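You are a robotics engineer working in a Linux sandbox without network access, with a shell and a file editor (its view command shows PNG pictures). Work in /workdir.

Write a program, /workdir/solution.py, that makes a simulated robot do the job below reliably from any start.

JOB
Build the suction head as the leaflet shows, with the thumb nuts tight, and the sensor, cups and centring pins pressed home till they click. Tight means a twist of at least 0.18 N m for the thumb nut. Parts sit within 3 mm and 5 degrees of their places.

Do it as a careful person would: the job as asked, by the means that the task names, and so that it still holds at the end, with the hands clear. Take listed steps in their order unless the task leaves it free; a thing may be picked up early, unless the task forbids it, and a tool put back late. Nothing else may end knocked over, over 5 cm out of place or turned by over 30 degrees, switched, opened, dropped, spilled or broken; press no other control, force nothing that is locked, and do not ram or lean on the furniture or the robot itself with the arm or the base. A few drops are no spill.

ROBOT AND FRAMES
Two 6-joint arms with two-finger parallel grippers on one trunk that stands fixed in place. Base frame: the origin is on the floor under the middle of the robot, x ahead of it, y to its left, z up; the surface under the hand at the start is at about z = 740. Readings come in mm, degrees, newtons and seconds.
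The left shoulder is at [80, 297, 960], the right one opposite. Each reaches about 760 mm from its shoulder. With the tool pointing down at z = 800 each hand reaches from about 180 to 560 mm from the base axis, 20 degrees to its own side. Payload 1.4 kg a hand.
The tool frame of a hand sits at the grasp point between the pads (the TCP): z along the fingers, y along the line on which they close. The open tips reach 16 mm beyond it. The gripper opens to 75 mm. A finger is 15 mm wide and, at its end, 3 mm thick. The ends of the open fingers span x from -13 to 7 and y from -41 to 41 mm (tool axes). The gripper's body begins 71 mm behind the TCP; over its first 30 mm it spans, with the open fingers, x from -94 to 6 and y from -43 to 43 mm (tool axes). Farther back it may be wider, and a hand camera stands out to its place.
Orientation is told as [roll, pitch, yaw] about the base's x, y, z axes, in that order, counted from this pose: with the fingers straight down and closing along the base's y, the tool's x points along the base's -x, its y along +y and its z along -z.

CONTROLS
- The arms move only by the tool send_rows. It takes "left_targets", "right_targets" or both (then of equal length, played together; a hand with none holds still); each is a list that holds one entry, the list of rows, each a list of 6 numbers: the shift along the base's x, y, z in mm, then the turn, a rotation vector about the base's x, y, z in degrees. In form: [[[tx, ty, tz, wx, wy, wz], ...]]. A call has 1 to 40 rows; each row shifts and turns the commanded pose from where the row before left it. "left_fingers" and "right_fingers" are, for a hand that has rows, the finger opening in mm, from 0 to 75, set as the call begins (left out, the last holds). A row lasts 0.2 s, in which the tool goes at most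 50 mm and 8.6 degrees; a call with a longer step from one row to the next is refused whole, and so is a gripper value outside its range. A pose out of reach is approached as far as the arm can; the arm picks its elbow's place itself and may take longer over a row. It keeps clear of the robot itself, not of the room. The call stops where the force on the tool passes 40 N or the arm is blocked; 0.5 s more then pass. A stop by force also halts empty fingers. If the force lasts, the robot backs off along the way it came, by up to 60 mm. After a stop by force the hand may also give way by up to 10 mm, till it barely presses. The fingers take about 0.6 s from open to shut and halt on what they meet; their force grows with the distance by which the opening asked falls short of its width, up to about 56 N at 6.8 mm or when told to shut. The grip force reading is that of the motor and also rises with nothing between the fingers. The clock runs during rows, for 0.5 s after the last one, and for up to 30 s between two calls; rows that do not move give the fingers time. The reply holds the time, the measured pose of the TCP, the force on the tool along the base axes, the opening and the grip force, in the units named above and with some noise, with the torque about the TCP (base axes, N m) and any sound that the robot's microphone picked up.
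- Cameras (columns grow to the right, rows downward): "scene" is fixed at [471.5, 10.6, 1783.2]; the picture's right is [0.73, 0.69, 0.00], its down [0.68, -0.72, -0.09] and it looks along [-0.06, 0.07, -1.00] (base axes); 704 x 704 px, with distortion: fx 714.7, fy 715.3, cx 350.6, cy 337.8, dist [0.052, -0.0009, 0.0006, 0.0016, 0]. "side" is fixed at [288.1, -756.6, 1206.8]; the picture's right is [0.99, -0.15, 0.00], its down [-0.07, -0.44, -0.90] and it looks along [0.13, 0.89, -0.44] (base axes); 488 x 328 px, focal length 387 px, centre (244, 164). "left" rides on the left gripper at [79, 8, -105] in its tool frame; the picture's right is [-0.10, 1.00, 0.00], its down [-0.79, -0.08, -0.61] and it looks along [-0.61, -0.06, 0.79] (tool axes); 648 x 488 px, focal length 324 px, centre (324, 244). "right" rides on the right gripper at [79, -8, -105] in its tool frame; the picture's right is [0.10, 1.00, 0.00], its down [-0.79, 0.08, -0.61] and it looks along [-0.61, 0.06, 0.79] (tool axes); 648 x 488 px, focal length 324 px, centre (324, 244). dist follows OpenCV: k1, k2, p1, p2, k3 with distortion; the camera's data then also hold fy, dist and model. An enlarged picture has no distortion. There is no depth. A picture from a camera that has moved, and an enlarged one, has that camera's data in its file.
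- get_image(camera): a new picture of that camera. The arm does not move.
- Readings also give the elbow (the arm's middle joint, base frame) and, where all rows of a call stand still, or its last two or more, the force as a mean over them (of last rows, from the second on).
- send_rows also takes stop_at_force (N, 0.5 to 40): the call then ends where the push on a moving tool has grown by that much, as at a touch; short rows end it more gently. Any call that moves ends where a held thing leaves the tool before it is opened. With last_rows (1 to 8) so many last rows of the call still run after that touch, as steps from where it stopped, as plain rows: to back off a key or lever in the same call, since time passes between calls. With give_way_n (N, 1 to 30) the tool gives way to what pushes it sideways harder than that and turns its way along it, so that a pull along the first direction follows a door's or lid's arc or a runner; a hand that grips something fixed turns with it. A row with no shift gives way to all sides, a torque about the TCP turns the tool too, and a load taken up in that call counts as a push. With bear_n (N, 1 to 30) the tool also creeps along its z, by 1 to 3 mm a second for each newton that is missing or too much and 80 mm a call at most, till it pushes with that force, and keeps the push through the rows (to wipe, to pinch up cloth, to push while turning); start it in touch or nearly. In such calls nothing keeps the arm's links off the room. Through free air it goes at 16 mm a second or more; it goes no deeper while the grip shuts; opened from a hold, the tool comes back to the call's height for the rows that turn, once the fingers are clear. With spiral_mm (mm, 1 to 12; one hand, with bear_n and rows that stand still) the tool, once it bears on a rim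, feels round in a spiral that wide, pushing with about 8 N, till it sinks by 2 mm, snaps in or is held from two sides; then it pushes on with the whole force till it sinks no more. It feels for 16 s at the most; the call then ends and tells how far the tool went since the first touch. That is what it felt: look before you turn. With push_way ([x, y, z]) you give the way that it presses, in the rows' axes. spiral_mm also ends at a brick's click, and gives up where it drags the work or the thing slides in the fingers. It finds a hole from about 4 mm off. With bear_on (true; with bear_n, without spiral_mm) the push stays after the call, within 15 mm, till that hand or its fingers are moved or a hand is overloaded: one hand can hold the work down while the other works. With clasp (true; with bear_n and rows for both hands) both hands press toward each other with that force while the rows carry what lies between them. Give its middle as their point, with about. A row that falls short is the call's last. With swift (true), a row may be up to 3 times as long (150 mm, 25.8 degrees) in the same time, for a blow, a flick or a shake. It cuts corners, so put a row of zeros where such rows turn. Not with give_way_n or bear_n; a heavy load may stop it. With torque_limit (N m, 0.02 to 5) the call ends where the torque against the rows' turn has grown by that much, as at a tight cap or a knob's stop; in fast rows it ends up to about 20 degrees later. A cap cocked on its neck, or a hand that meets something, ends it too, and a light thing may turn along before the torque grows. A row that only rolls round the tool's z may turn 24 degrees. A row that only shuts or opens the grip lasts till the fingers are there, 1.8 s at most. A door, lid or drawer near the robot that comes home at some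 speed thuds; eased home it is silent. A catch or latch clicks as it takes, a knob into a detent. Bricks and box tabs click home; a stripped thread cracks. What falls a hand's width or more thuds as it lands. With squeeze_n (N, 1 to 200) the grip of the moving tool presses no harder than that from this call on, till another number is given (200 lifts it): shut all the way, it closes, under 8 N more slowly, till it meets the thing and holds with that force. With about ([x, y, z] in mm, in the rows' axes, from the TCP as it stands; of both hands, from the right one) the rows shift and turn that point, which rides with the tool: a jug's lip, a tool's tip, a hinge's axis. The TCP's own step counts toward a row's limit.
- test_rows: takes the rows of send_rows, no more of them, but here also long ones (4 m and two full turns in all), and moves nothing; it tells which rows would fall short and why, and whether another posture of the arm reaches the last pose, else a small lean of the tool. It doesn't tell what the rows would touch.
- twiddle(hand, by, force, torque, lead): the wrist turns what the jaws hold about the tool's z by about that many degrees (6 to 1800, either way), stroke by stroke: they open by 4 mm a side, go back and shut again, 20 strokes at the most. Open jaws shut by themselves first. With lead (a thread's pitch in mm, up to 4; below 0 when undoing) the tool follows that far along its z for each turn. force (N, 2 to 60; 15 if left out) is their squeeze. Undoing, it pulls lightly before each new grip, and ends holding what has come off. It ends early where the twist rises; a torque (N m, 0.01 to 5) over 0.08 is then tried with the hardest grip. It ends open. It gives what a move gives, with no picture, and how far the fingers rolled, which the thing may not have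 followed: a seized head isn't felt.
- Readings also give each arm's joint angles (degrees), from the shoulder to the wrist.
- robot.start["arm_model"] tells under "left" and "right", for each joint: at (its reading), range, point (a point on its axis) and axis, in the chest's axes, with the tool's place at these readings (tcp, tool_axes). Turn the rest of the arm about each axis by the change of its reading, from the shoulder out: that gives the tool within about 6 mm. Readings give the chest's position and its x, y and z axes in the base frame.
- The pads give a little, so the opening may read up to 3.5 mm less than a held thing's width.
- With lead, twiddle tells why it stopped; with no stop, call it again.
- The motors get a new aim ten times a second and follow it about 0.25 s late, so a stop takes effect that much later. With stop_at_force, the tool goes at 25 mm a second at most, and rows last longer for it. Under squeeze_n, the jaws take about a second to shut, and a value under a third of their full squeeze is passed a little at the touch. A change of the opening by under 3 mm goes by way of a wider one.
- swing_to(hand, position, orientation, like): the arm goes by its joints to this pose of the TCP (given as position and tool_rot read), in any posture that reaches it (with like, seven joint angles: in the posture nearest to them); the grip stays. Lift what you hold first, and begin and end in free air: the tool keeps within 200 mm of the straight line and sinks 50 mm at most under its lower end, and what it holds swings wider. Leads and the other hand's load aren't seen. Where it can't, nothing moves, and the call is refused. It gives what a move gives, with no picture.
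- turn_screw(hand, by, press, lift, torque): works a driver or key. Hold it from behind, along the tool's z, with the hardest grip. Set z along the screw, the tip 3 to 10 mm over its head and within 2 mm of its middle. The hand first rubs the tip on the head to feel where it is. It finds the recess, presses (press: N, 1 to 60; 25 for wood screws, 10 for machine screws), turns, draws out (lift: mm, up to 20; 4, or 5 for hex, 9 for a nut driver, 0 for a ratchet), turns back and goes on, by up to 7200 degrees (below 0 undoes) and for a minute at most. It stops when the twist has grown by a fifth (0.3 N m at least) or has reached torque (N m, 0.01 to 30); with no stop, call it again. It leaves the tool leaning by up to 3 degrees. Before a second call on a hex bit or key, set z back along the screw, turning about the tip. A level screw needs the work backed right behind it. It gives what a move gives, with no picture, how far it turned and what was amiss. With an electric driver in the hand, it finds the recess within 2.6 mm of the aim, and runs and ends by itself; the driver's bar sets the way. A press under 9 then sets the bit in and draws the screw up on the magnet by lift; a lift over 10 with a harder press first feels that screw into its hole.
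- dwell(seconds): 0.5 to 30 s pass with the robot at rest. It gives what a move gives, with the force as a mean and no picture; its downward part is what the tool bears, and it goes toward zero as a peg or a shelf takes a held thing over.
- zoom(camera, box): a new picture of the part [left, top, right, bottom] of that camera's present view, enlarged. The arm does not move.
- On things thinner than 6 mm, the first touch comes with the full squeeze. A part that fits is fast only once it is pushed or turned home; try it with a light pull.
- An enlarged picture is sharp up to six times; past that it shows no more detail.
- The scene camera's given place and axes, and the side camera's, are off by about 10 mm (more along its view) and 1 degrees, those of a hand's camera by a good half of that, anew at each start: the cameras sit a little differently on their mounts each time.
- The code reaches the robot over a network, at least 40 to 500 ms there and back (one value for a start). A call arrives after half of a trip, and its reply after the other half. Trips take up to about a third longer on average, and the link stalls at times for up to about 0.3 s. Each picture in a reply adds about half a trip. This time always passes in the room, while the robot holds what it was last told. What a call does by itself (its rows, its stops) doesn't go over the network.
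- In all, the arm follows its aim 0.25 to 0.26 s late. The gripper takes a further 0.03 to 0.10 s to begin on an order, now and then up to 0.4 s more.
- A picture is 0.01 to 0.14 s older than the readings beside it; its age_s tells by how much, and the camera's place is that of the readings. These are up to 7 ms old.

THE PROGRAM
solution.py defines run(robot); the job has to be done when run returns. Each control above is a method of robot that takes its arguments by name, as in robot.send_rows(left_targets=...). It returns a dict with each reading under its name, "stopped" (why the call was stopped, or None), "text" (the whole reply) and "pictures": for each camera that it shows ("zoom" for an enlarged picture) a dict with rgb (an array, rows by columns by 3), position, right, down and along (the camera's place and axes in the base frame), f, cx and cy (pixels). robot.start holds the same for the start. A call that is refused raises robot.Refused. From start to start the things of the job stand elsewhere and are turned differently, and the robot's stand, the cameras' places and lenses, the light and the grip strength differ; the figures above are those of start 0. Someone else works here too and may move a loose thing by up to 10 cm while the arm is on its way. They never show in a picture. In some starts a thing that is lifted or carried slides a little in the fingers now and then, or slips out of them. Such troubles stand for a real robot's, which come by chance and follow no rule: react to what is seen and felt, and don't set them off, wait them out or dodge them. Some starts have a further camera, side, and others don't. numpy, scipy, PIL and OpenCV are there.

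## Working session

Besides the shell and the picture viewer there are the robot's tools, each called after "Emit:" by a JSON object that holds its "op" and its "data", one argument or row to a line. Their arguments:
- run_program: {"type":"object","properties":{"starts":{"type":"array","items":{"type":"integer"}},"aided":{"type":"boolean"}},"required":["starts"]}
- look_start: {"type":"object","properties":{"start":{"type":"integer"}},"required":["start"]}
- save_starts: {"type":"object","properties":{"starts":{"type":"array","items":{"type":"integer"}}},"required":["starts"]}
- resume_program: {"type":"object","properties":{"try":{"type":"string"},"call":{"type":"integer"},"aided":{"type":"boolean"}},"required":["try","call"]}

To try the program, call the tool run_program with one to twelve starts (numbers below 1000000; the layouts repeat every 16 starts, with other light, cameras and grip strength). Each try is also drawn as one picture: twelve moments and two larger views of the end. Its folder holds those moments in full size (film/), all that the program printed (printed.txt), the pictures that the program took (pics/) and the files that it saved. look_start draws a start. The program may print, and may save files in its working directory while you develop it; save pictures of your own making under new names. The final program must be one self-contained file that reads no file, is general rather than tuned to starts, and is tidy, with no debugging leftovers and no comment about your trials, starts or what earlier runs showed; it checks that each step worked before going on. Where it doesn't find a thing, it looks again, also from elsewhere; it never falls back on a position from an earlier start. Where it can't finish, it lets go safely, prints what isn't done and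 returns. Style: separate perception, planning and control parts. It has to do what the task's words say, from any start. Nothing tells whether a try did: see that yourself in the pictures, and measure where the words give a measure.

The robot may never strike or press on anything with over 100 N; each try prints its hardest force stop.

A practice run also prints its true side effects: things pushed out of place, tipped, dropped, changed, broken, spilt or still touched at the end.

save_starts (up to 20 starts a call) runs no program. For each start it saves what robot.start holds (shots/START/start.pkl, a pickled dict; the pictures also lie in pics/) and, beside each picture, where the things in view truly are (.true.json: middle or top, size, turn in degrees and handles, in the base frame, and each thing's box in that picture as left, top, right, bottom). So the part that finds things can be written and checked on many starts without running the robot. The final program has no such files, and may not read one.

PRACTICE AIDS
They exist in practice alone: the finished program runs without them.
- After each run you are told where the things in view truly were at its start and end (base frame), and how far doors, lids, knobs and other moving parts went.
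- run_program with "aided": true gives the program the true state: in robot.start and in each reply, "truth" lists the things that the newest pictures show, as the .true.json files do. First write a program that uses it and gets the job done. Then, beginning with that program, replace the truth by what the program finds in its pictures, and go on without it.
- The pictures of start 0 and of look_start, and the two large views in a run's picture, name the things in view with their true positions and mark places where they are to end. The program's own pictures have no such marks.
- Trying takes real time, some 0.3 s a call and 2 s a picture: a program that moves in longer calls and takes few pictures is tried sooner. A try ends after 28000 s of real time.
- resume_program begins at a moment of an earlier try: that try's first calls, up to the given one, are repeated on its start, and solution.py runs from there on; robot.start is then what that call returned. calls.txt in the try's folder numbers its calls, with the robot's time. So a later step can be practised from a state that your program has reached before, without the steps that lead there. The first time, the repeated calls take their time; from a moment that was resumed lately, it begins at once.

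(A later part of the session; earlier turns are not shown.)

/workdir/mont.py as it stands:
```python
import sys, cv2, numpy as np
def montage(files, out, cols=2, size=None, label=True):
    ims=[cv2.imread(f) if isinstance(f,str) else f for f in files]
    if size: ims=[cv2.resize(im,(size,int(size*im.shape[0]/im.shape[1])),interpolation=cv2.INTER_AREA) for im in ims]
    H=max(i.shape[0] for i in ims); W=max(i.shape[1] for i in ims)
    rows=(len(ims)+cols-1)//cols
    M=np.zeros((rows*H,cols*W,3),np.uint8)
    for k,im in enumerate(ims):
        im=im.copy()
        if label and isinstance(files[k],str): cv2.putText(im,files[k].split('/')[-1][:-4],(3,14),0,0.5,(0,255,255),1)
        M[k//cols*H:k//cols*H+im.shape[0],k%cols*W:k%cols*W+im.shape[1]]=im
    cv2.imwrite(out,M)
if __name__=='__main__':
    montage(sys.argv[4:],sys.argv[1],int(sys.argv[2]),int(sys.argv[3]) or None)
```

```bash
cd /workdir; ls -l --time-style=full-iso runs/*/solution.py runs/*/film.png; cat runs/004*/printed.txt | cut -c1-150
```

```text
-rw-r--r-- 1 agent agent  703900 1970-01-01 00:00:00.000000000 +0000 runs/002_start0/film.png
-rw-r--r-- 1 agent agent     659 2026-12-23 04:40:52.359300956 +0000 runs/002_start0/solution.py
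-rw-r--r-- 1 agent agent 1004372 1970-01-01 00:00:00.000000000 +0000 runs/003_start0/film.png
-rw-r--r-- 1 agent agent    2160 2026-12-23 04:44:16.967494987 +0000 runs/003_start0/solution.py
-rw-r--r-- 1 agent agent 1157853 1970-01-01 00:00:00.000000000 +0000 runs/004_start0/film.png
-rw-r--r-- 1 agent agent    5938 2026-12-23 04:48:52.264638732 +0000 runs/004_start0/solution.py
-rw-r--r-- 1 agent agent 1179114 1970-01-01 00:00:00.000000000 +0000 runs/004_start14/film.png
-rw-r--r-- 1 agent agent    5938 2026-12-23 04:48:56.086528822 +0000 runs/004_start14/solution.py
-rw-r--r-- 1 agent agent 1189705 1970-01-01 00:00:00.000000000 +0000 runs/004_start15/film.png
-rw-r--r-- 1 agent agent    5938 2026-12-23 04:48:57.036962487 +0000 runs/004_start15/solution.py
1 left [200. 450. 940.] -> [-0.8 -4.1  2.1] [0.5, -0.1, 30.0] [-0.2, -1.0, -0.2] 74.9 None 2.1
2 right [ 200. -450.  940.] -> [-2.8  2.2  0. ] [-0.1, 0.5, -30.4] [-1.8, 2.3, -1.5] 74.9 None 5.1
7 right [ 300. -150.  930.] -> [-3.8 -0.3  2.5] [0.5, -0.5, 20.3] [-2.8, -2.6, -1.3] 74.9 None 8.9
8 right [349.4  59.  889.7] -> [-1.6 -0.1  3.7] [-4.7, -10.0, 36.9] [-4.8, -8.3, -2.2] 74.9 None 11.1
10 right [326.6 -77.8 918.8] -> [ 3.2  4.2 -2.2] [-1.8, 0.0, 106.7] [1.8, 3.0, 1.2] 74.9 None 14.1
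12 right [ 382.9 -115.9  910.5] -> [ 0.3  1.4 -0.7] [-16.8, -11.8, 90.9] [3.1, 2.3, 1.1] 74.9 None 16.2
14 right [396.7 -78.4 924.6] -> [-0.5 -2.5  1.1] [-6.3, -8.6, 69.6] [-4.5, -3.2, -2.6] 74.9 None 18.0
16 right [ 324.4 -124.8  925.6] -> [ 1.2  0.9 -1.4] [8.5, -23.3, 30.2] [3.6, 3.0, 1.2] 74.9 None 20.4
18 right [328.7  20.2 922.3] -> [-3.1 -2.5  0.3] [-5.3, -28.7, 47.2] [-3.4, -3.4, -2.6] 74.9 None 22.5
20 right [309.1  18.6 894.7] -> [-1.3 -0.7  1.4] [5.9, -18.6, 42.5] [-3.5, -3.7, -1.5] 74.9 None 24.1
22 right [309.8 -93.2 888.4] -> [ 1.3  4.2 -2.8] [-4.0, -1.9, 49.7] [3.0, 3.4, 0.3] 74.9 None 25.9
24 right [381.1  58.1 889.2] -> [ 0.4 -3.2  3.3] [16.2, -13.0, -2.7] [0.3, -0.7, 0.0] 74.9 None 28.6
26 right [323.8 -44.  885.1] -> [ 1.  -0.8 -2.8] [-21.9, -7.3, 111.1] [2.2, 3.1, -0.3] 74.9 None 32.6
28 right [402.5  34.3 903.9] -> [ 0.3 -0.8  4.8] [-3.7, 1.1, 106.6] [-5.7, -7.1, -2.8] 74.9 None 34.5
30 right [358.7 -15.  871.1] -> [ 0.3 -0.5 -4. ] [12.0, -3.2, 14.8] [4.0, 2.8, 0.0] 74.9 None 38.1
32 right [355.3  51.8 871.7] -> [-0.9  0.2  2.5] [-1.8, -8.5, 46.1] [-4.4, -5.1, -0.5] 74.9 None 40.4
34 right [313.  -88.1 906.5] -> [2.8 2.9 0.3] [3.8, -6.6, 54.4] [1.0, 1.6, -1.3] 74.9 None 42.4
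36 right [ 300. -150.  930.] -> [ 1.4  3.4 -2.1] [0.2, -0.2, 20.3] [2.7, 2.4, 0.7] 74.9 None 44.6
37 right [ 498.  -193.5  865. ] -> [1.4 0.7 8.4] [-0.4, -35.7, 13.5] [-1.3, 0.6, 1.1] 74.9 None 46.8
40 right [ 546.6 -181.7  865. ] -> [0.8 0.  9.2] [-0.3, -11.1, 13.5] [-6.6, -1.9, -0.3] 74.9 None 49.1
43 right [ 426.5 -224.2  865. ] -> [ 0.8  2.4 -0.6] [-0.1, -34.6, 12.0] [4.3, 1.4, 0.5] 74.9 None 51.7
46 right [ 475.4 -214.1  865. ] -> [-1.9  0.4  2.8] [-0.5, -10.3, 11.8] [-5.9, -0.7, -1.0] 74.9 None 54.0
49 right [ 351.5 -264.5  865. ] -> [-0.3  0.8  0. ] [-0.3, -34.5, 7.3] [4.0, 1.3, 0.6] 74.9 None 56.4
52 right [ 401.1 -258.4  865. ] -> [-3.3 -0.2  1. ] [-0.6, -10.3, 7.1] [-4.4, -0.7, -0.3] 74.9 None 58.8
55 right [505.9  49.8 865. ] -> [-1.2 -2.4  4.9] [0.3, -35.2, 37.3] [-4.8, -4.9, -0.8] 74.9 None 62.1
UNREACHABLE right [545.2638289  80.6560574 865.       ] 2 4
58 right [ 300. -150.  930.] -> [2.5 0.1 0.1] [-0.5, -0.4, 20.9] [2.1, 1.6, 0.8] 74.9 None 65.2
59 right [ 200. -450.  940.] -> [-3.  -0.5 -2.9] [-0.6, 0.0, -30.2] [-1.1, 2.2, -0.2] 74.9 None 67.8
60 left [300. 150. 930.] -> [-2.2  0.4  1. ] [-0.4, -0.3, -19.8] [-2.9, 2.4, -2.4] 74.9 None 70.3
61 left [445.   63.6 909.1] -> [-0.6  1.3  3.7] [5.4, 1.4, -65.4] [-6.6, 5.2, -1.5] 74.9 None 72.4
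63 left [317.8 121.3 879.4] -> [ 3.8  1.2 -1.1] [12.0, -14.5, -87.8] [2.8, -0.7, 0.7] 74.9 None 74.5
65 left [311.3 160.3 876.1] -> [-0.1 -0.  -2.2] [4.1, -13.6, -63.8] [-1.1, 0.0, -1.2] 74.9 None 76.5
67 left [341.9 228.6 918.2] -> [-1.9 -2.  -5.2] [14.8, -4.8, -79.9] [-1.6, -0.1, -2.6] 74.9 None 78.4
69 left [367.3  75.8 880.2] -> [0.3 1.1 0.1] [0.1, -10.7, -94.5] [-4.2, 3.7, -1.3] 74.9 None 80.4
71 left [329.  146.2 900.1] -> [-0.9 -4.5 -1.4] [21.7, -13.3, -100.3] [2.1, -2.7, 1.2] 74.9 None 82.2
73 left [313.8 153.5 892. ] -> [ 0.2 -1.4 -1.1] [20.4, -13.7, -91.6] [2.1, -1.8, 0.8] 74.9 None 83.8
75 left [456.8  92.2 877.6] -> [-0.7 -2.6  4.3] [-4.4, 2.4, -85.1] [-10.2, 5.3, -1.7] 74.9 None 86.0
UNREACHABLE left [410.65519641  73.85581959 880.64320754] 1 15
77 left [339.9 110.9 906.2] -> [ 1.7 -0.2 -1.5] [-3.4, -8.9, -23.4] [3.7, -1.8, 0.8] 74.9 None 88.8
79 left [301.8 240.4 883.7] -> [-0.1 -1.5  0.8] [-1.6, 10.5, -84.1] [2.3, -1.4, -0.4] 74.9 None 91.7
81 left [355.9 238.8 911.6] -> [-0.6  1.6  1.6] [-10.9, -3.0, -69.8] [-4.2, 0.0, -2.0] 74.9 None 93.5
83 left [338.9 104.1 922.4] -> [0.1 1.1 3.3] [-3.9, 2.8, 10.3] [-1.6, 1.5, -0.2] 74.9 None 97.0
85 left [325.4 190.7 902.1] -> [-0.2 -4.3  2.4] [-1.7, -10.2, -16.4] [3.2, -1.6, 0.2] 74.9 None 99.0
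87 left [321.4 127.8 894.5] -> [ 1.   0.5 -0.5] [13.1, -6.4, -98.2] [3.3, -1.7, -0.2] 74.9 None 102.5
89 left [300. 150. 930.] -> [-0.8  1.   0.9] [0.5, -0.6, -20.7] [-3.3, 0.8, -0.9] 74.9 None 105.7
90 left [332.6 411.1 890. ] -> [ 3.2 -1.   5.2] [0.1, -35.4, 22.1] [-0.3, -0.9, 1.1] 74.9 None 108.0
93 left [379.  429.9 890. ] -> [-0.6 -2.5  1.8] [0.0, -10.3, 22.3] [-3.4, -1.8, -0.7] 74.9 None 110.4
96 left [290. 300. 890.] -> [3.9 0.4 3.3] [-0.1, -34.7, 0.1] [2.0, 2.5, 1.1] 74.9 None 112.9
99 left [340. 300. 890.] -> [-0.1 -1.5  1.3] [-0.3, -10.8, -0.2] [-3.7, 0.7, -1.4] 74.9 None 115.3
102 left [330.5 156.2 890. ] -> [ 3.1 -1.2  0.8] [-0.5, -34.7, -27.4] [2.5, 0.6, 0.7] 74.9 None 117.8
105 left [374.7 132.8 890. ] -> [0.  1.4 1.6] [0.0, -10.5, -28.0] [-4.1, 3.1, -1.3] 74.9 None 120.2
108 left [300. 150. 930.] -> [ 3.8 -1.1  0.8] [0.0, 0.0, -20.0] [1.1, 0.1, 0.2] 74.9 None 122.4
109 left [200. 450. 940.] -> [-2.6 -4.  -1. ] [0.4, 0.0, 30.0] [-1.2, -2.6, -2.3] 74.9 None 124.9
1 left [200. 450. 940.] -> [-1.   0.2  0.8] [0.6, -0.2, 30.1] [-0.7, -2.1, 0.3] 75.0 None 2.2
2 right [ 200. -450.  940.] -> [ 1.1 -1.1 -0.1] [-0.3, 0.7, -29.4] [1.7, -1.5, 1.1] 75.0 None 4.0
7 right [ 300. -150.  930.] -> [-0.5 -1.   2.1] [0.4, -0.3, 19.8] [-1.7, -0.5, -1.5] 75.0 None 8.4
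8 right [393.6  -6.8 918.8] -> [-0.4 -1.7  3.9] [-1.5, -0.7, 107.9] [-4.5, -4.7, -1.9] 75.0 None 11.8
10 right [449.9 -44.9 910.5] -> [-1.  -0.  -4.6] [-16.5, -11.8, 94.1] [0.0, -0.1, 0.3] 75.0 None 14.1
12 right [391.4 -53.8 925.6] -> [ 1.   0.1 -2.1] [8.9, -23.3, 32.9] [2.0, 1.2, -0.1] 75.0 None 17.1
14 right [406.3 -73.2 912. ] -> [-1.6  0.3  1.9] [15.6, -13.1, 2.5] [-3.6, -1.7, -2.0] 75.0 None 19.4
16 right [395.7  91.2 922.3] -> [-1.6 -1.9  4.4] [-4.9, -29.4, 46.1] [1.1, -0.2, 0.4] 75.0 None 22.0
18 right [376.1  89.6 894.7] -> [-0.5 -0.2  4.5] [5.9, -19.1, 41.3] [-7.1, -7.0, -2.1] 75.0 None 23.9
20 right [376.8 -22.2 888.4] -> [-1.3  5.3 -5.8] [-3.4, -1.7, 51.7] [3.8, 3.8, 0.0] 75.0 None 25.9
22 right [390.8  27.  885.1] -> [ 1.  -2.6 -3.1] [-22.0, -7.0, 111.6] [2.8, 3.9, 0.0] 75.0 None 28.9
24 right [425.7  56.  871.1] -> [1.8 0.6 4.6] [12.9, -4.9, 15.0] [-7.7, -5.8, -0.2] 75.0 None 33.0
26 right [380.  -17.1 906.5] -> [ 0.8 -0.2 -2.4] [4.9, -6.3, 55.8] [7.3, 4.5, 1.9] 75.0 None 35.7
28 right [363.1 -26.4 913.9] -> [ 0.4 -0.8 -3.9] [-13.5, 0.4, 104.0] [2.1, 3.0, 1.0] 75.0 None 38.5
30 right [384.8  57.7 879.4] -> [-0.8  1.6  5.7] [12.6, -15.4, -5.5] [0.4, 1.3, 1.5] 75.0 None 42.7
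32 right [365.3 -29.5 882.5] -> [ 0.  -0.4 -5.2] [-9.8, -4.0, 105.3] [3.5, 2.7, 0.0] 75.0 None 47.0
34 right [378.3  18.7 876.1] -> [-2.8  1.   2. ] [4.4, -14.4, 11.6] [-1.6, -0.5, 0.9] 75.0 None 50.8
36 right [ 300. -150.  930.] -> [ 2.5  0.7 -1.3] [-0.3, -0.4, 19.8] [3.9, 3.1, 1.7] 75.0 None 53.2
37 right [ 468.4 -253.9  865. ] -> [0.6 1.3 5.9] [-0.3, -35.5, 6.5] [-1.4, 0.0, -0.5] 75.0 None 55.5
40 right [ 518.1 -248.2  865. ] -> [-1.1  1.9  4.5] [-0.2, -10.7, 6.5] [-7.2, -0.6, 0.0] 75.0 None 58.1
43 right [ 518.3 -208.7  865. ] -> [-0.5 -1.7 -5. ] [0.0, -33.7, 10.9] [4.8, 0.5, -0.8] 75.0 None 60.8
UNREACHABLE right [ 567.3855287  -198.90800662  865.        ] 4 4
46 right [ 391.1 -281.   865. ] -> [-1.3  0.4 -2.3] [-0.1, -34.1, 3.5] [4.3, 1.2, 0.1] 75.0 None 63.5
49 right [ 441.  -278.1  865. ] -> [-1.5 -0.3  1.6] [-0.2, -10.6, 3.5] [-4.5, -0.4, -0.2] 75.0 None 66.1
52 right [549.5  39.1 865. ] -> [-0.5  1.2  6.7] [0.3, -35.8, 34.4] [-9.4, -6.4, -0.4] 75.0 None 69.8
UNREACHABLE right [590.56048513  67.60955002 865.        ] 1 4
55 right [ 300. -150.  930.] -> [-1.5  2.1  0.2] [-0.2, -0.1, 20.7] [4.0, 2.1, 0.6] 75.0 None 73.2
56 right [ 200. -450.  940.] -> [-1.3  1.3 -2.7] [-0.5, -0.1, -30.0] [-0.9, 2.6, -0.2] 75.0 None 75.8
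57 left [300. 150. 930.] -> [-4.4  0.5  1.1] [-0.4, -0.2, -20.0] [-3.8, 2.2, -1.8] 75.0 None 78.4
58 left [408.9 299.6 918.2] -> [-1.1 -1.1 -2.5] [15.1, -4.1, -65.1] [2.7, -0.7, -0.4] 75.0 None 80.6
60 left [434.3 146.8 880.2] -> [-0.8  0.7  2.5] [0.3, -10.8, -81.0] [-5.4, 2.6, -1.6] 75.0 None 82.9
62 left [396.  217.2 900.1] -> [-0.9 -4.7 -2.1] [21.7, -12.8, -84.2] [3.4, -1.5, 0.6] 75.0 None 84.9
64 left [380.8 224.5 892. ] -> [-1.  -2.7 -1.4] [20.4, -13.6, -75.1] [4.1, -1.0, 0.3] 75.0 None 86.7
66 left [406.9 181.9 906.2] -> [-1.8  0.2  1. ] [-3.0, -9.7, -8.8] [-4.7, 0.5, -1.3] 75.0 None 90.0
68 left [368.8 311.4 883.7] -> [-1.3 -2.4 -0.8] [-1.3, 10.6, -67.9] [2.6, -0.5, 0.7] 75.0 None 93.0
70 left [422.9 309.8 911.6] -> [-2.3 -0.2  1.5] [-10.7, -3.0, -57.0] [-4.9, -0.1, -0.9] 75.0 None 95.0
72 left [405.9 175.1 922.4] -> [ 2.1 -0.5 -2.3] [-3.3, 3.5, 25.1] [4.3, 0.0, 0.6] 75.0 None 98.7
74 left [392.4 261.7 902.1] -> [ 1.6 -2.2 -2. ] [-1.5, -10.2, -0.5] [4.1, -0.9, 1.1] 75.0 None 100.9
76 left [395.4 122.6 888.1] -> [-0.7 -0.5  0.9] [12.6, -23.2, -57.3] [2.2, -1.2, 0.2] 75.0 None 103.7
78 left [388.4 198.8 894.5] -> [ 1.2 -3.2 -2.3] [13.5, -6.6, -82.8] [1.4, -2.3, -0.3] 75.0 None 106.0
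80 left [385.9 210.1 898.6] -> [ 1.7 -0.9 -0.8] [-7.9, -12.7, 8.9] [3.7, -0.9, 1.1] 75.0 None 109.8
82 left [392.5 200.9 895.1] -> [-0.1  0.8 -2.1] [9.1, -11.7, -73.5] [3.6, 0.1, 0.0] 75.0 None 113.4
84 left [442.8 158.7 895. ] -> [-5.5  3.2  0.8] [12.8, -25.9, -52.4] [-3.3, 1.9, -0.2] 75.0 None 115.7
86 left [300. 150. 930.] -> [-1.7  2.3 -4.4] [0.6, 1.0, -20.4] [1.4, -1.3, -1.4] 75.0 None 118.3
87 left [353.1 283.9 890. ] -> [ 0.6 -0.8  1.3] [0.4, -34.5, -3.1] [3.2, -0.4, 0.9] 75.0 None 120.3
90 left [403.1 281.2 890. ] -> [-3.2 -2.1  0. ] [0.3, -10.5, -3.3] [-3.7, 1.7, -1.2] 75.0 None 123.0
93 left [290. 300. 890.] -> [ 2.4 -3.4  1.6] [0.1, -34.6, -0.7] [3.8, -1.1, 0.6] 75.0 None 125.6
96 left [340. 300. 890.] -> [-2.5 -0.5 -0.3] [0.4, -10.1, -0.1] [-4.5, -0.3, -0.5] 75.0 None 128.3
99 left [390.2 208.9 890. ] -> [-1.8 -1.3 -0.9] [-0.3, -34.2, -15.0] [2.0, 0.2, 0.6] 75.0 None 131.0
102 left [438.4 195.6 890. ] -> [-2.8 -0.4  1.9] [0.1, -10.2, -15.4] [-4.8, 1.1, -0.9] 75.0 None 133.7
105 left [300. 150. 930.] -> [ 4.2  0.1 -1. ] [0.0, -0.2, -20.5] [4.7, -1.8, 0.9] 75.0 None 136.3
106 left [200. 450. 940.] -> [ 0.1 -0.9  0.1] [0.5, 0.0, 30.0] [-1.7, -2.2, -2.3] 75.0 None 138.9
1 left [200. 450. 940.] -> [0.6 0.  0.4] [0.6, 0.4, 30.0] [2.3, 1.0, 2.0] 75.0 None 2.3
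2 right [ 200. -450.  940.] -> [0.3 0.9 0.7] [-0.3, 0.3, -29.4] [2.7, -1.5, -0.1] 75.0 None 4.0
7 right [ 300. -150.  930.] -> [-1.4 -0.6  1.5] [0.1, -0.5, 19.7] [-2.7, -3.0, -1.2] 75.0 None 7.3
8 right [314.4  60.  889.7] -> [-0.1 -1.3  2.5] [-4.6, -10.1, 40.5] [-4.0, -5.9, -1.4] 75.0 None 9.3
10 right [291.6 -76.8 918.8] -> [ 2.5  4.5 -1.1] [-1.4, 0.1, 111.0] [1.7, 3.5, 1.1] 75.0 None 12.2
12 right [ 347.9 -114.9  910.5] -> [ 1.1 -0.4  0.1] [-16.9, -12.1, 94.0] [1.9, 2.8, 0.8] 75.0 None 14.1
14 right [361.7 -77.4 924.6] -> [-1.2 -2.2  1.1] [-5.8, -8.7, 72.3] [-3.2, -3.1, -0.5] 75.0 None 15.7
16 right [ 289.4 -123.8  925.6] -> [ 0.5  0.3 -0.6] [8.6, -23.3, 33.9] [2.0, 2.8, 1.1] 75.0 None 18.0
18 right [293.7  21.2 922.3] -> [ 0.3 -1.7 -0.5] [-5.2, -28.6, 50.8] [-1.4, -4.1, -1.3] 75.0 None 19.8
20 right [274.1  19.6 894.7] -> [-0.6  1.1  1.1] [6.1, -18.6, 46.5] [-3.4, -3.9, -1.2] 75.0 None 21.3
22 right [274.8 -92.2 888.4] -> [-0.1  6.   0.2] [-3.7, -2.1, 54.6] [1.5, 2.6, -0.2] 75.0 None 22.9
24 right [346.1  59.1 889.2] -> [-1.6 -5.6  1.8] [15.9, -12.9, 0.8] [-3.2, -3.2, -0.3] 75.0 None 25.6
26 right [288.8 -43.  885.1] -> [ 0.5  0.6 -2.3] [-21.8, -7.6, 115.0] [2.2, 1.9, -0.1] 75.0 None 29.6
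28 right [367.5  35.3 903.9] -> [-0.5  0.6  2.6] [-3.4, 1.0, 109.6] [-4.0, -6.6, -2.0] 75.0 None 31.2
30 right [323.7 -14.  871.1] -> [-0.7 -0.2 -2.9] [12.2, -3.2, 18.1] [3.3, 3.5, 1.3] 75.0 None 34.7
32 right [320.3  52.8 871.7] -> [-1.4 -0.6  3. ] [-1.5, -8.2, 49.5] [-3.9, -4.9, -1.2] 75.0 None 36.7
34 right [278.  -87.1 906.5] -> [ 1.3  1.8 -0.3] [4.0, -6.5, 58.7] [2.3, 2.6, 0.8] 75.0 None 38.6
36 right [ 300. -150.  930.] -> [-3.2  0.8 -4. ] [0.5, 0.8, 20.7] [0.9, 2.2, -0.6] 75.0 None 40.8
37 right [ 426.4 -116.4  865. ] -> [1.7 1.2 5.1] [0.1, -35.5, 26.4] [-0.8, 0.1, 1.6] 75.0 None 42.6
40 right [471.1 -94.  865. ] -> [-0.9 -0.4  2.6] [0.1, -10.5, 26.3] [-8.5, -4.0, -1.2] 75.0 None 44.8
43 right [ 426.5 -224.2  865. ] -> [-1.1  1.3 -1. ] [-0.1, -34.1, 11.8] [3.9, 1.8, 0.3] 75.0 None 46.9
46 right [ 475.4 -214.1  865. ] -> [-2.4  1.7  2.1] [-0.1, -10.5, 11.8] [-4.9, -0.1, 0.6] 75.0 None 48.9
49 right [ 344.2 -127.3  865. ] -> [ 2.5 -1.7  0.7] [0.5, -34.3, 31.0] [3.0, 0.8, 0.2] 75.0 None 51.0
52 right [ 386.9 -101.4  865. ] -> [-0.5 -0.3  2.6] [0.4, -10.3, 31.3] [-3.9, -2.8, -0.9] 75.0 None 53.0
55 right [443.6  54.5 865. ] -> [-2.4 -6.4  4.1] [0.2, -34.5, 42.2] [-3.4, -3.6, -0.5] 75.0 None 55.4
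UNREACHABLE right [480.31170082  88.42598559 865.        ] 3 4
58 right [ 300. -150.  930.] -> [ 2.   4.4 -1.8] [0.1, -0.1, 20.6] [3.9, 2.7, 0.2] 75.0 None 58.0
59 right [ 200. -450.  940.] -> [-0.9  1.5 -1.4] [-0.1, 0.1, -30.0] [-0.6, 0.5, -0.8] 75.0 None 60.5
60 left [300. 150. 930.] -> [-0.3 -0.5  0.9] [-0.2, -0.1, -19.9] [-2.6, 2.6, -0.8] 75.0 None 62.9
61 left [410.   64.6 909.1] -> [-0.1  1.6  2.8] [5.2, 1.3, -67.9] [-5.6, 4.9, -1.9] 75.0 None 65.2
63 left [282.8 122.3 879.4] -> [ 1.7  2.5 -0.3] [11.9, -14.6, -91.5] [2.8, -1.0, 1.3] 75.0 None 67.0
65 left [276.3 161.3 876.1] -> [ 1.  -0.3 -1.1] [4.4, -14.0, -67.5] [1.0, -0.7, -1.4] 75.0 None 68.9
67 left [306.9 229.6 918.2] -> [-4.2 -2.5 -3.5] [14.8, -4.8, -81.4] [0.2, -0.7, -0.1] 75.0 None 70.5
69 left [332.3  76.8 880.2] -> [0.3 2.6 2.8] [0.2, -11.2, -97.6] [-2.3, 3.0, -1.2] 75.0 None 72.4
71 left [294.  147.2 900.1] -> [ 1.2 -1.  -0. ] [21.8, -13.0, -102.9] [2.9, -2.0, 0.6] 75.0 None 74.0
73 left [278.8 154.5 892. ] -> [ 2.1 -1.6  0.6] [20.6, -14.1, -95.3] [1.9, 0.4, -0.6] 75.0 None 75.5
75 left [421.8  93.2 877.6] -> [-1.  -0.1  2.4] [-4.6, 2.5, -87.1] [-7.1, 4.5, -0.8] 75.0 None 77.4
77 left [375.7  74.9 880.6] -> [-0.7 -0.3 -3.6] [5.3, 11.8, 29.9] [4.7, -3.0, 0.2] 75.0 None 81.4
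79 left [304.9 111.9 906.2] -> [ 0.  -0.  -1.5] [-3.5, -9.0, -26.2] [4.1, -2.8, 0.3] 75.0 None 84.1
81 left [266.8 241.4 883.7] -> [ 0.9 -2.9 -0.4] [-1.0, 10.3, -85.9] [0.9, -2.4, -1.6] 75.0 None 86.8
83 left [320.9 239.8 911.6] -> [-2.8  0.5  0.5] [-11.0, -2.8, -71.0] [-3.3, -0.2, -1.6] 75.0 None 88.4
85 left [303.9 105.1 922.4] -> [-0.8  0.4  1.4] [-3.9, 2.8, 6.4] [-3.0, 2.3, -1.3] 75.0 None 91.5
87 left [290.4 191.7 902.1] -> [-0.1 -3.6 -0. ] [-1.7, -10.3, -18.9] [2.1, -1.8, 0.5] 75.0 None 93.3
89 left [300. 150. 930.] -> [-2.1  0.1  0.3] [-0.2, -0.3, -20.1] [-3.8, 2.9, -0.9] 75.0 None 94.8
90 left [149.5 290.5 890. ] -> [ 74.2 -72.1  21.8] [1.0, -17.0, -13.8] [1.9, -2.4, 2.1] 75.0 None 96.3
93 left [199.2 285.2 890. ] -> [ 74.4 -70.6  20.6] [-1.6, 7.1, -13.0] [-3.5, -0.4, -1.2] 75.0 None 98.3
96 left [290. 300. 890.] -> [ 76.5 -73.1  19.5] [0.9, -16.9, -7.5] [3.5, -1.4, 0.1] 75.0 None 100.4
99 left [340. 300. 890.] -> [ 75.4 -71.   22.4] [-1.6, 7.0, -7.1] [-6.4, 0.4, -1.5] 75.0 None 102.5
102 left [297.4 160.6 890. ] -> [ 76.4 -72.6  16.6] [0.8, -16.8, -37.3] [3.5, -2.8, 0.8] 75.0 None 104.7
105 left [340.5 135.3 890. ] -> [ 69.9 -67.1  23.7] [-1.3, 4.1, -37.3] [-7.0, 4.4, -2.1] 75.0 None 106.6
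108 left [300. 150. 930.] -> [109.1 -81.5 -15.8] [-1.5, 4.2, -37.2] [-0.9, 0.0, 0.2] 75.0 None 107.9
109 left [200. 450. 940.] -> [109.9 -80.2 -20.8] [-1.3, 5.1, 13.6] [2.9, 0.6, 1.0] 75.0 None 110.3
```

```bash
cd /workdir
python3 - <<'EOF'
import pickle
L=pickle.load(open('/workdir/runs/004_start15/log.pkl','rb'))
print(L[89]['r']['text'][:50], [l for l in L[89]['r']['text'].split('\n') if ':' not in l[:22]])
print(L[89]['r'].keys()-L[88]['r'].keys())
EOF
P=runs/004_start0/pics; python3 mont.py v/a.png 2 0 $P/039_zoom.png $P/045_zoom.png $P/051_zoom.png $P/057_zoom.png $P/092_zoom.png $P/098_zoom.png
```

```text
time_s: 96.3
left_position: [223.7, 218.4, 911.8]
 ["left hand out of reach, approached as far as the arm can: row 4 (row 4: the arm would meet the robot's body; short by 36.0 mm and 6.0 degrees)", "left joints allow a turn about the tool's z of: [0.0, -110.0]"]
{'left hand out of reach, approached as far as the arm can'}[ WARN:0@0.013] global loadsave.cpp:275 findDecoder imread_('runs/004_start0/pics/039_zoom.png'): can't open/read file: check file path/integrity
[ WARN:0@0.013] global loadsave.cpp:275 findDecoder imread_('runs/004_start0/pics/045_zoom.png'): can't open/read file: check file path/integrity
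[ WARN:0@0.013] global loadsave.cpp:275 findDecoder imread_('runs/004_start0/pics/051_zoom.png'): can't open/read file: check file path/integrity
[ WARN:0@0.025] global loadsave.cpp:275 findDecoder imread_('runs/004_start0/pics/092_zoom.png'): can't open/read file: check file path/integrity
[ WARN:0@0.025] global loadsave.cpp:275 findDecoder imread_('runs/004_start0/pics/098_zoom.png'): can't open/read file: check file path/integrity
Traceback (most recent call last):
  File "/workdir/mont.py", line 14, in <module>
    montage(sys.argv[4:],sys.argv[1],int(sys.argv[2]),int(sys.argv[3]) or None)
    ~~~~~~~^^^^^^^^^^^^^^^^^^^^^^^^^^^^^^^^^^^^^^^^^^^^^^^^^^^^^^^^^^^^^^^^^^^^
  File "/workdir/mont.py", line 5, in montage
    H=max(i.shape[0] for i in ims); W=max(i.shape[1] for i in ims)
  File "/workdir/mont.py", line 5, in <genexpr>
    H=max(i.shape[0] for i in ims); W=max(i.shape[1] for i in ims)
          ^^^^^^^
AttributeError: 'NoneType' object has no attribute 'shape'
```

View /workdir/v/a.png

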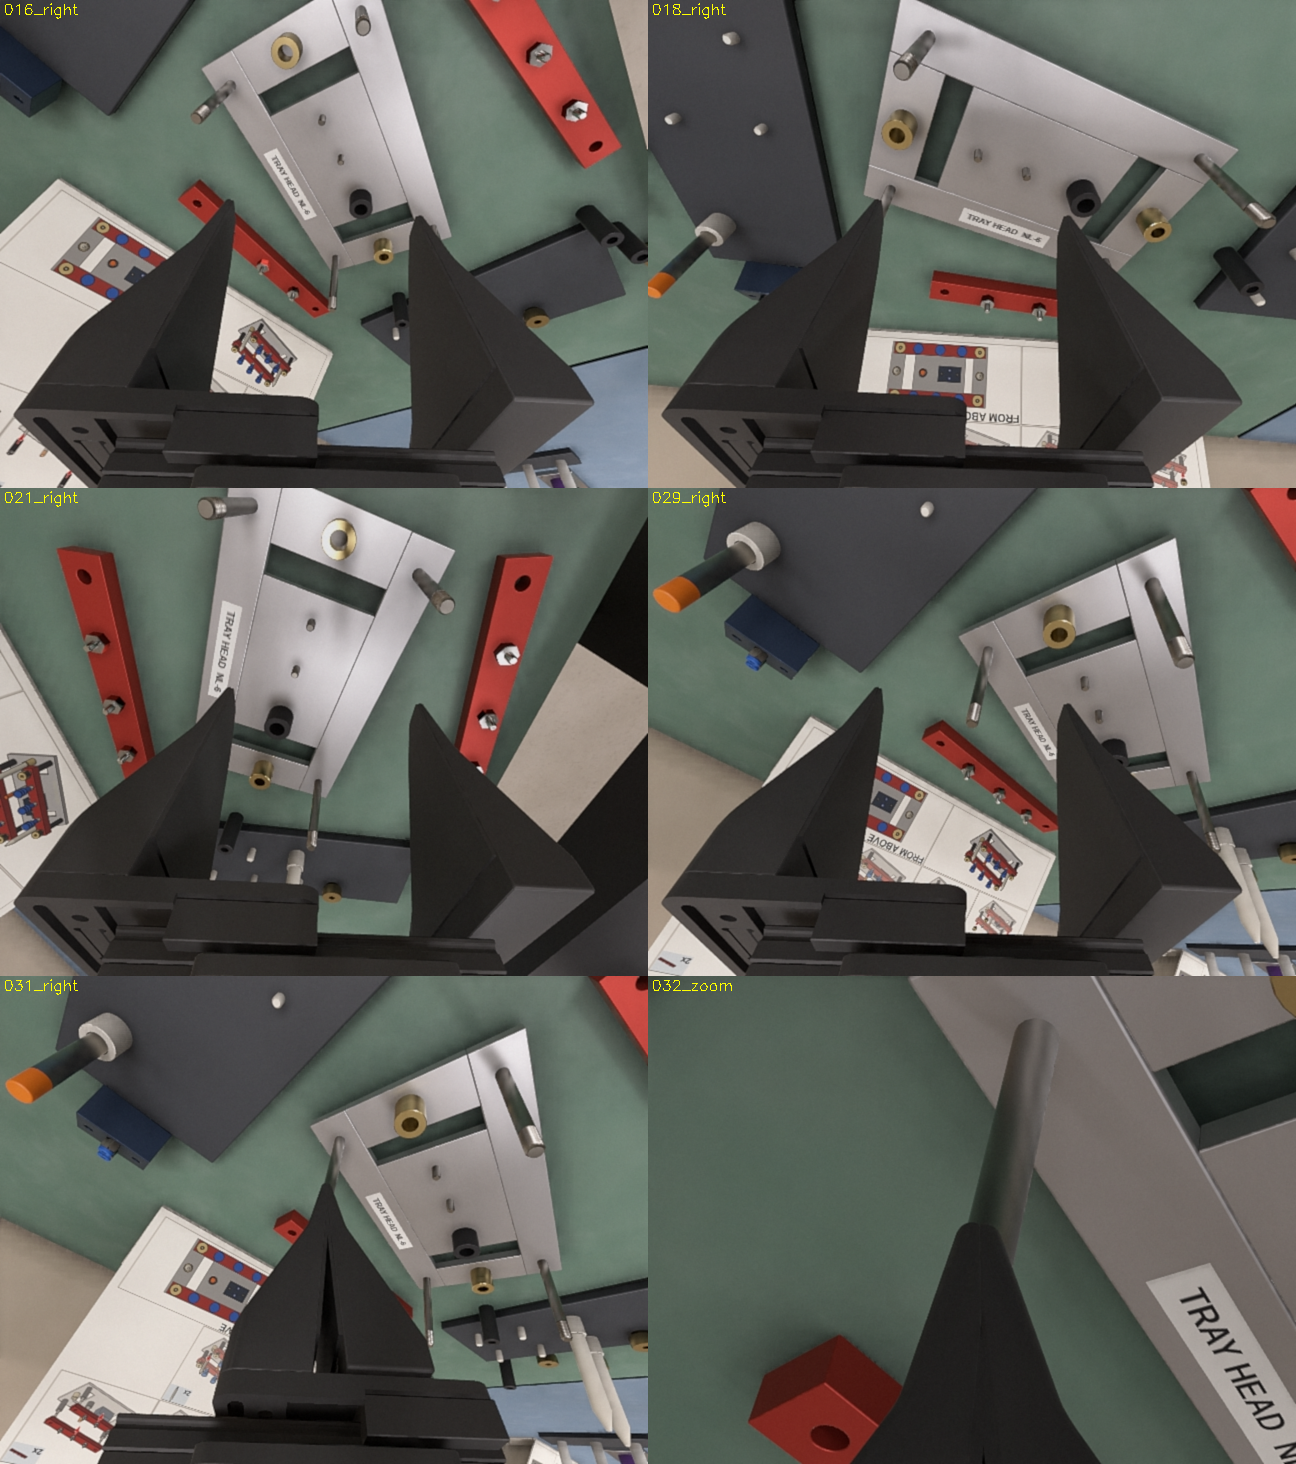

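```bash
cd /workdir && P=runs/004_start0/pics; ls $P | grep zoom.png | tr '\n' ' '; Z=($(ls $P/*zoom.png)); python3 mont.py v/a.png 2 0 ${Z[3]} ${Z[5]} ${Z[7]} ${Z[9]} ${Z[10]} ${Z[12]}
```

```text
005_zoom.png 006_zoom.png 007_zoom.png 047_zoom.png 050_zoom.png 054_zoom.png 057_zoom.png 060_zoom.png 064_zoom.png 068_zoom.png 111_zoom.png 114_zoom.png 117_zoom.png 121_zoom.png 124_zoom.png 127_zoom.png 
```

View /workdir/v/a.png

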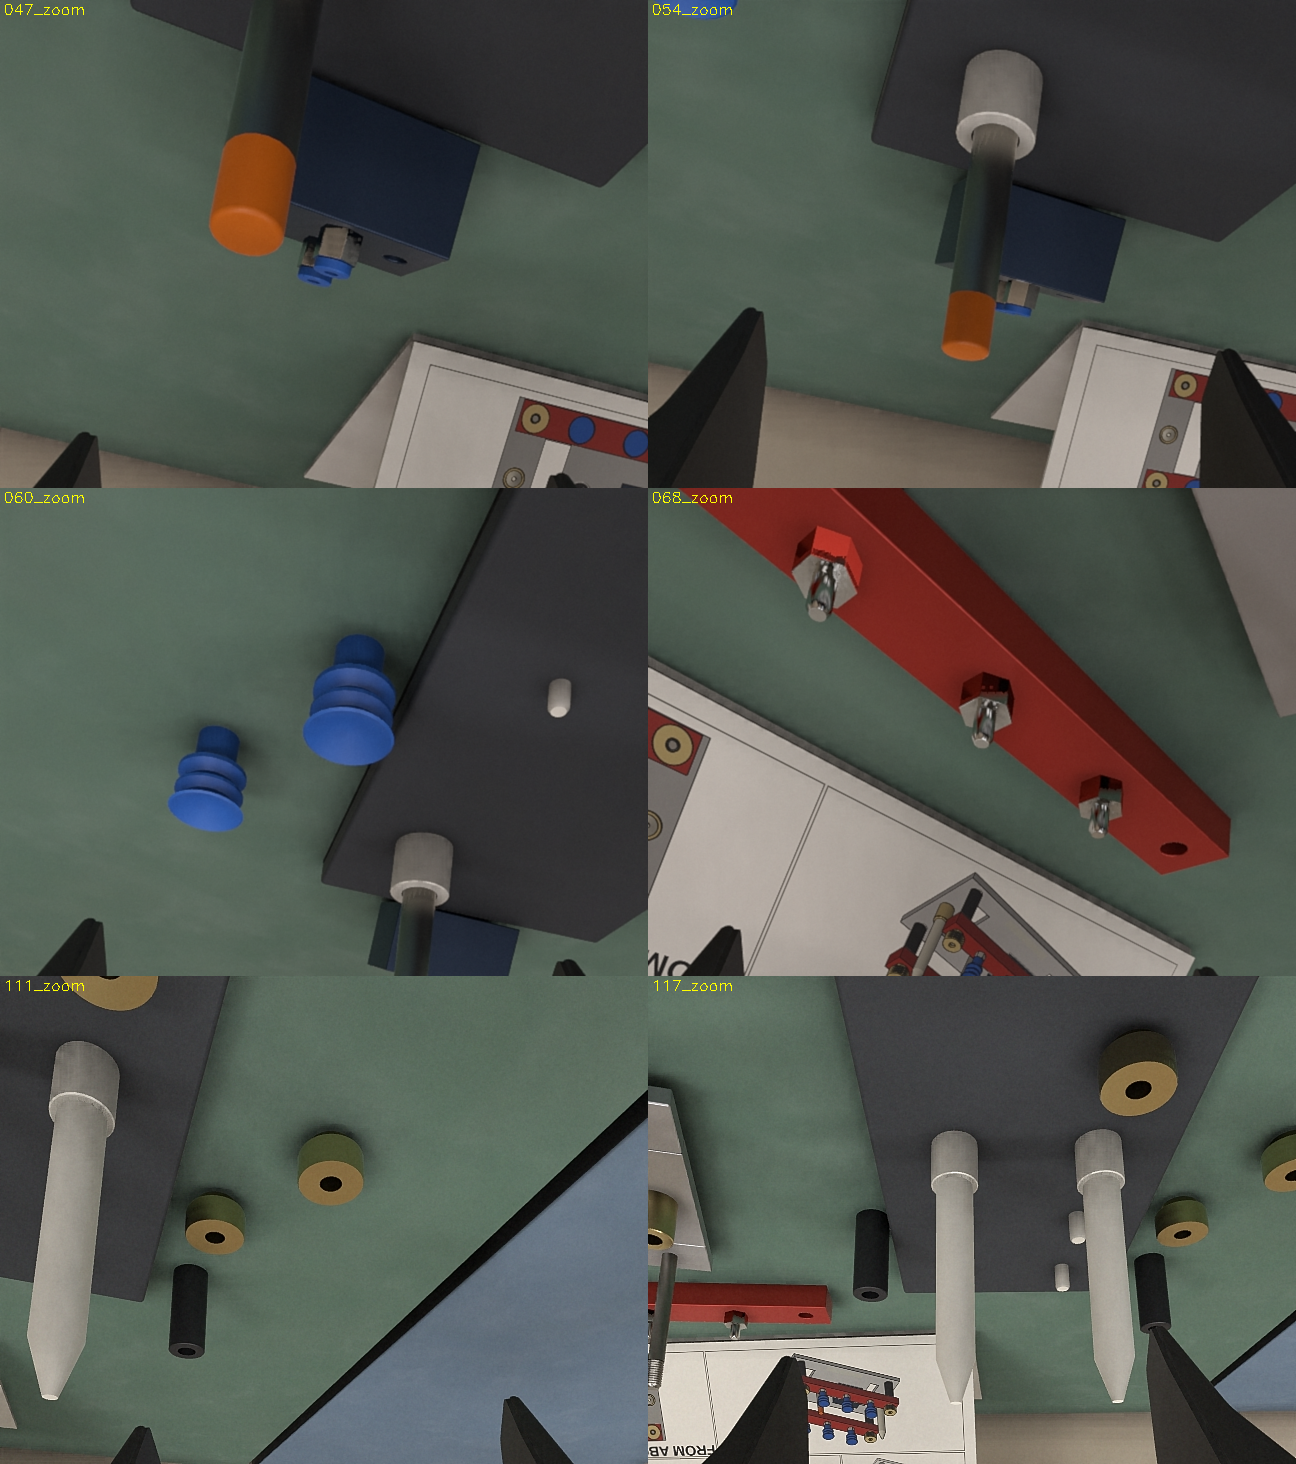

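```bash
cd /workdir && cat > dev/off.py <<'EOF'
"""offline helpers"""
import sys, glob, pickle, json, cv2, numpy as np
sys.path.insert(0,'/workdir'); sys.path.insert(0,'/workdir/dev')
from mont import montage
def load(run):
    """log entries with pictures; rgb attached lazily via e['file']"""
    L=pickle.load(open(f'/workdir/runs/{run}/log.pkl','rb'))
    files=sorted(f for f in glob.glob(f'/workdir/runs/{run}/pics/*.png') if not f.split('/')[-1].startswith('000_'))
    P=[e for e in L if e['pics']]
    assert len(P)==len(files),(len(P),len(files))
    for e,f in zip(P,files):
        e['file']=f; e['cam']=e['kw']['camera']; e['pic']=list(e['pics'].values())[0]
    return L,P
def rgb(e): return cv2.imread(e['file'])[:,:,::-1].copy()
EOF
cat > /tmp/a.py <<'EOF'
import sys; sys.path.insert(0,'/workdir/dev')
from off import *
from base import *
L,P=load('004_start0')
e=P[1]; im=cv2.imread(e['file']); p=e['pic']
cv2.imwrite('/workdir/v/a.png',im)
# plate corners picked by hand from an earlier zoom of the same view
im=cv2.imread('/workdir/runs/002_start0/pics/006_zoom.png')
src=np.float32([[30,329],[490,47],[657,310],[195,600]])
dst=np.float32([[-120,70],[120,70],[120,-70],[-120,-70]])*[5,-5]+[650,400]
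H=cv2.getPerspectiveTransform(src,dst.astype(np.float32))
o=cv2.warpPerspective(im,H,(1300,800),flags=cv2.INTER_CUBIC)
for x in range(-120,121,10):
    cv2.line(o,(650+5*x,0),(650+5*x,800),(0,200,255) if x%50==0 else (255,200,150),1); cv2.putText(o,str(x),(640+5*x,20),0,0.4,(255,255,255))
for y in range(-70,71,10):
    cv2.line(o,(0,400-5*y),(1300,400-5*y),(0,200,255) if y%50==0 else (255,200,150),1); cv2.putText(o,str(y),(5,400-5*y),0,0.4,(255,255,255))
cv2.imwrite('/workdir/v/a.png',o)
ims=[]
for h in('left','right'):
  for i in range(0,16,2):
    ims.append(cv2.resize(cv2.imread(f'/workdir/shots/{i}/pics/000_{h}.png')[160:280,190:460],None,fx=1.2,fy=1.2))
montage(ims,'/workdir/v/b.png',4)
EOF
python3 /tmp/a.py
```

```text
(no output)
```

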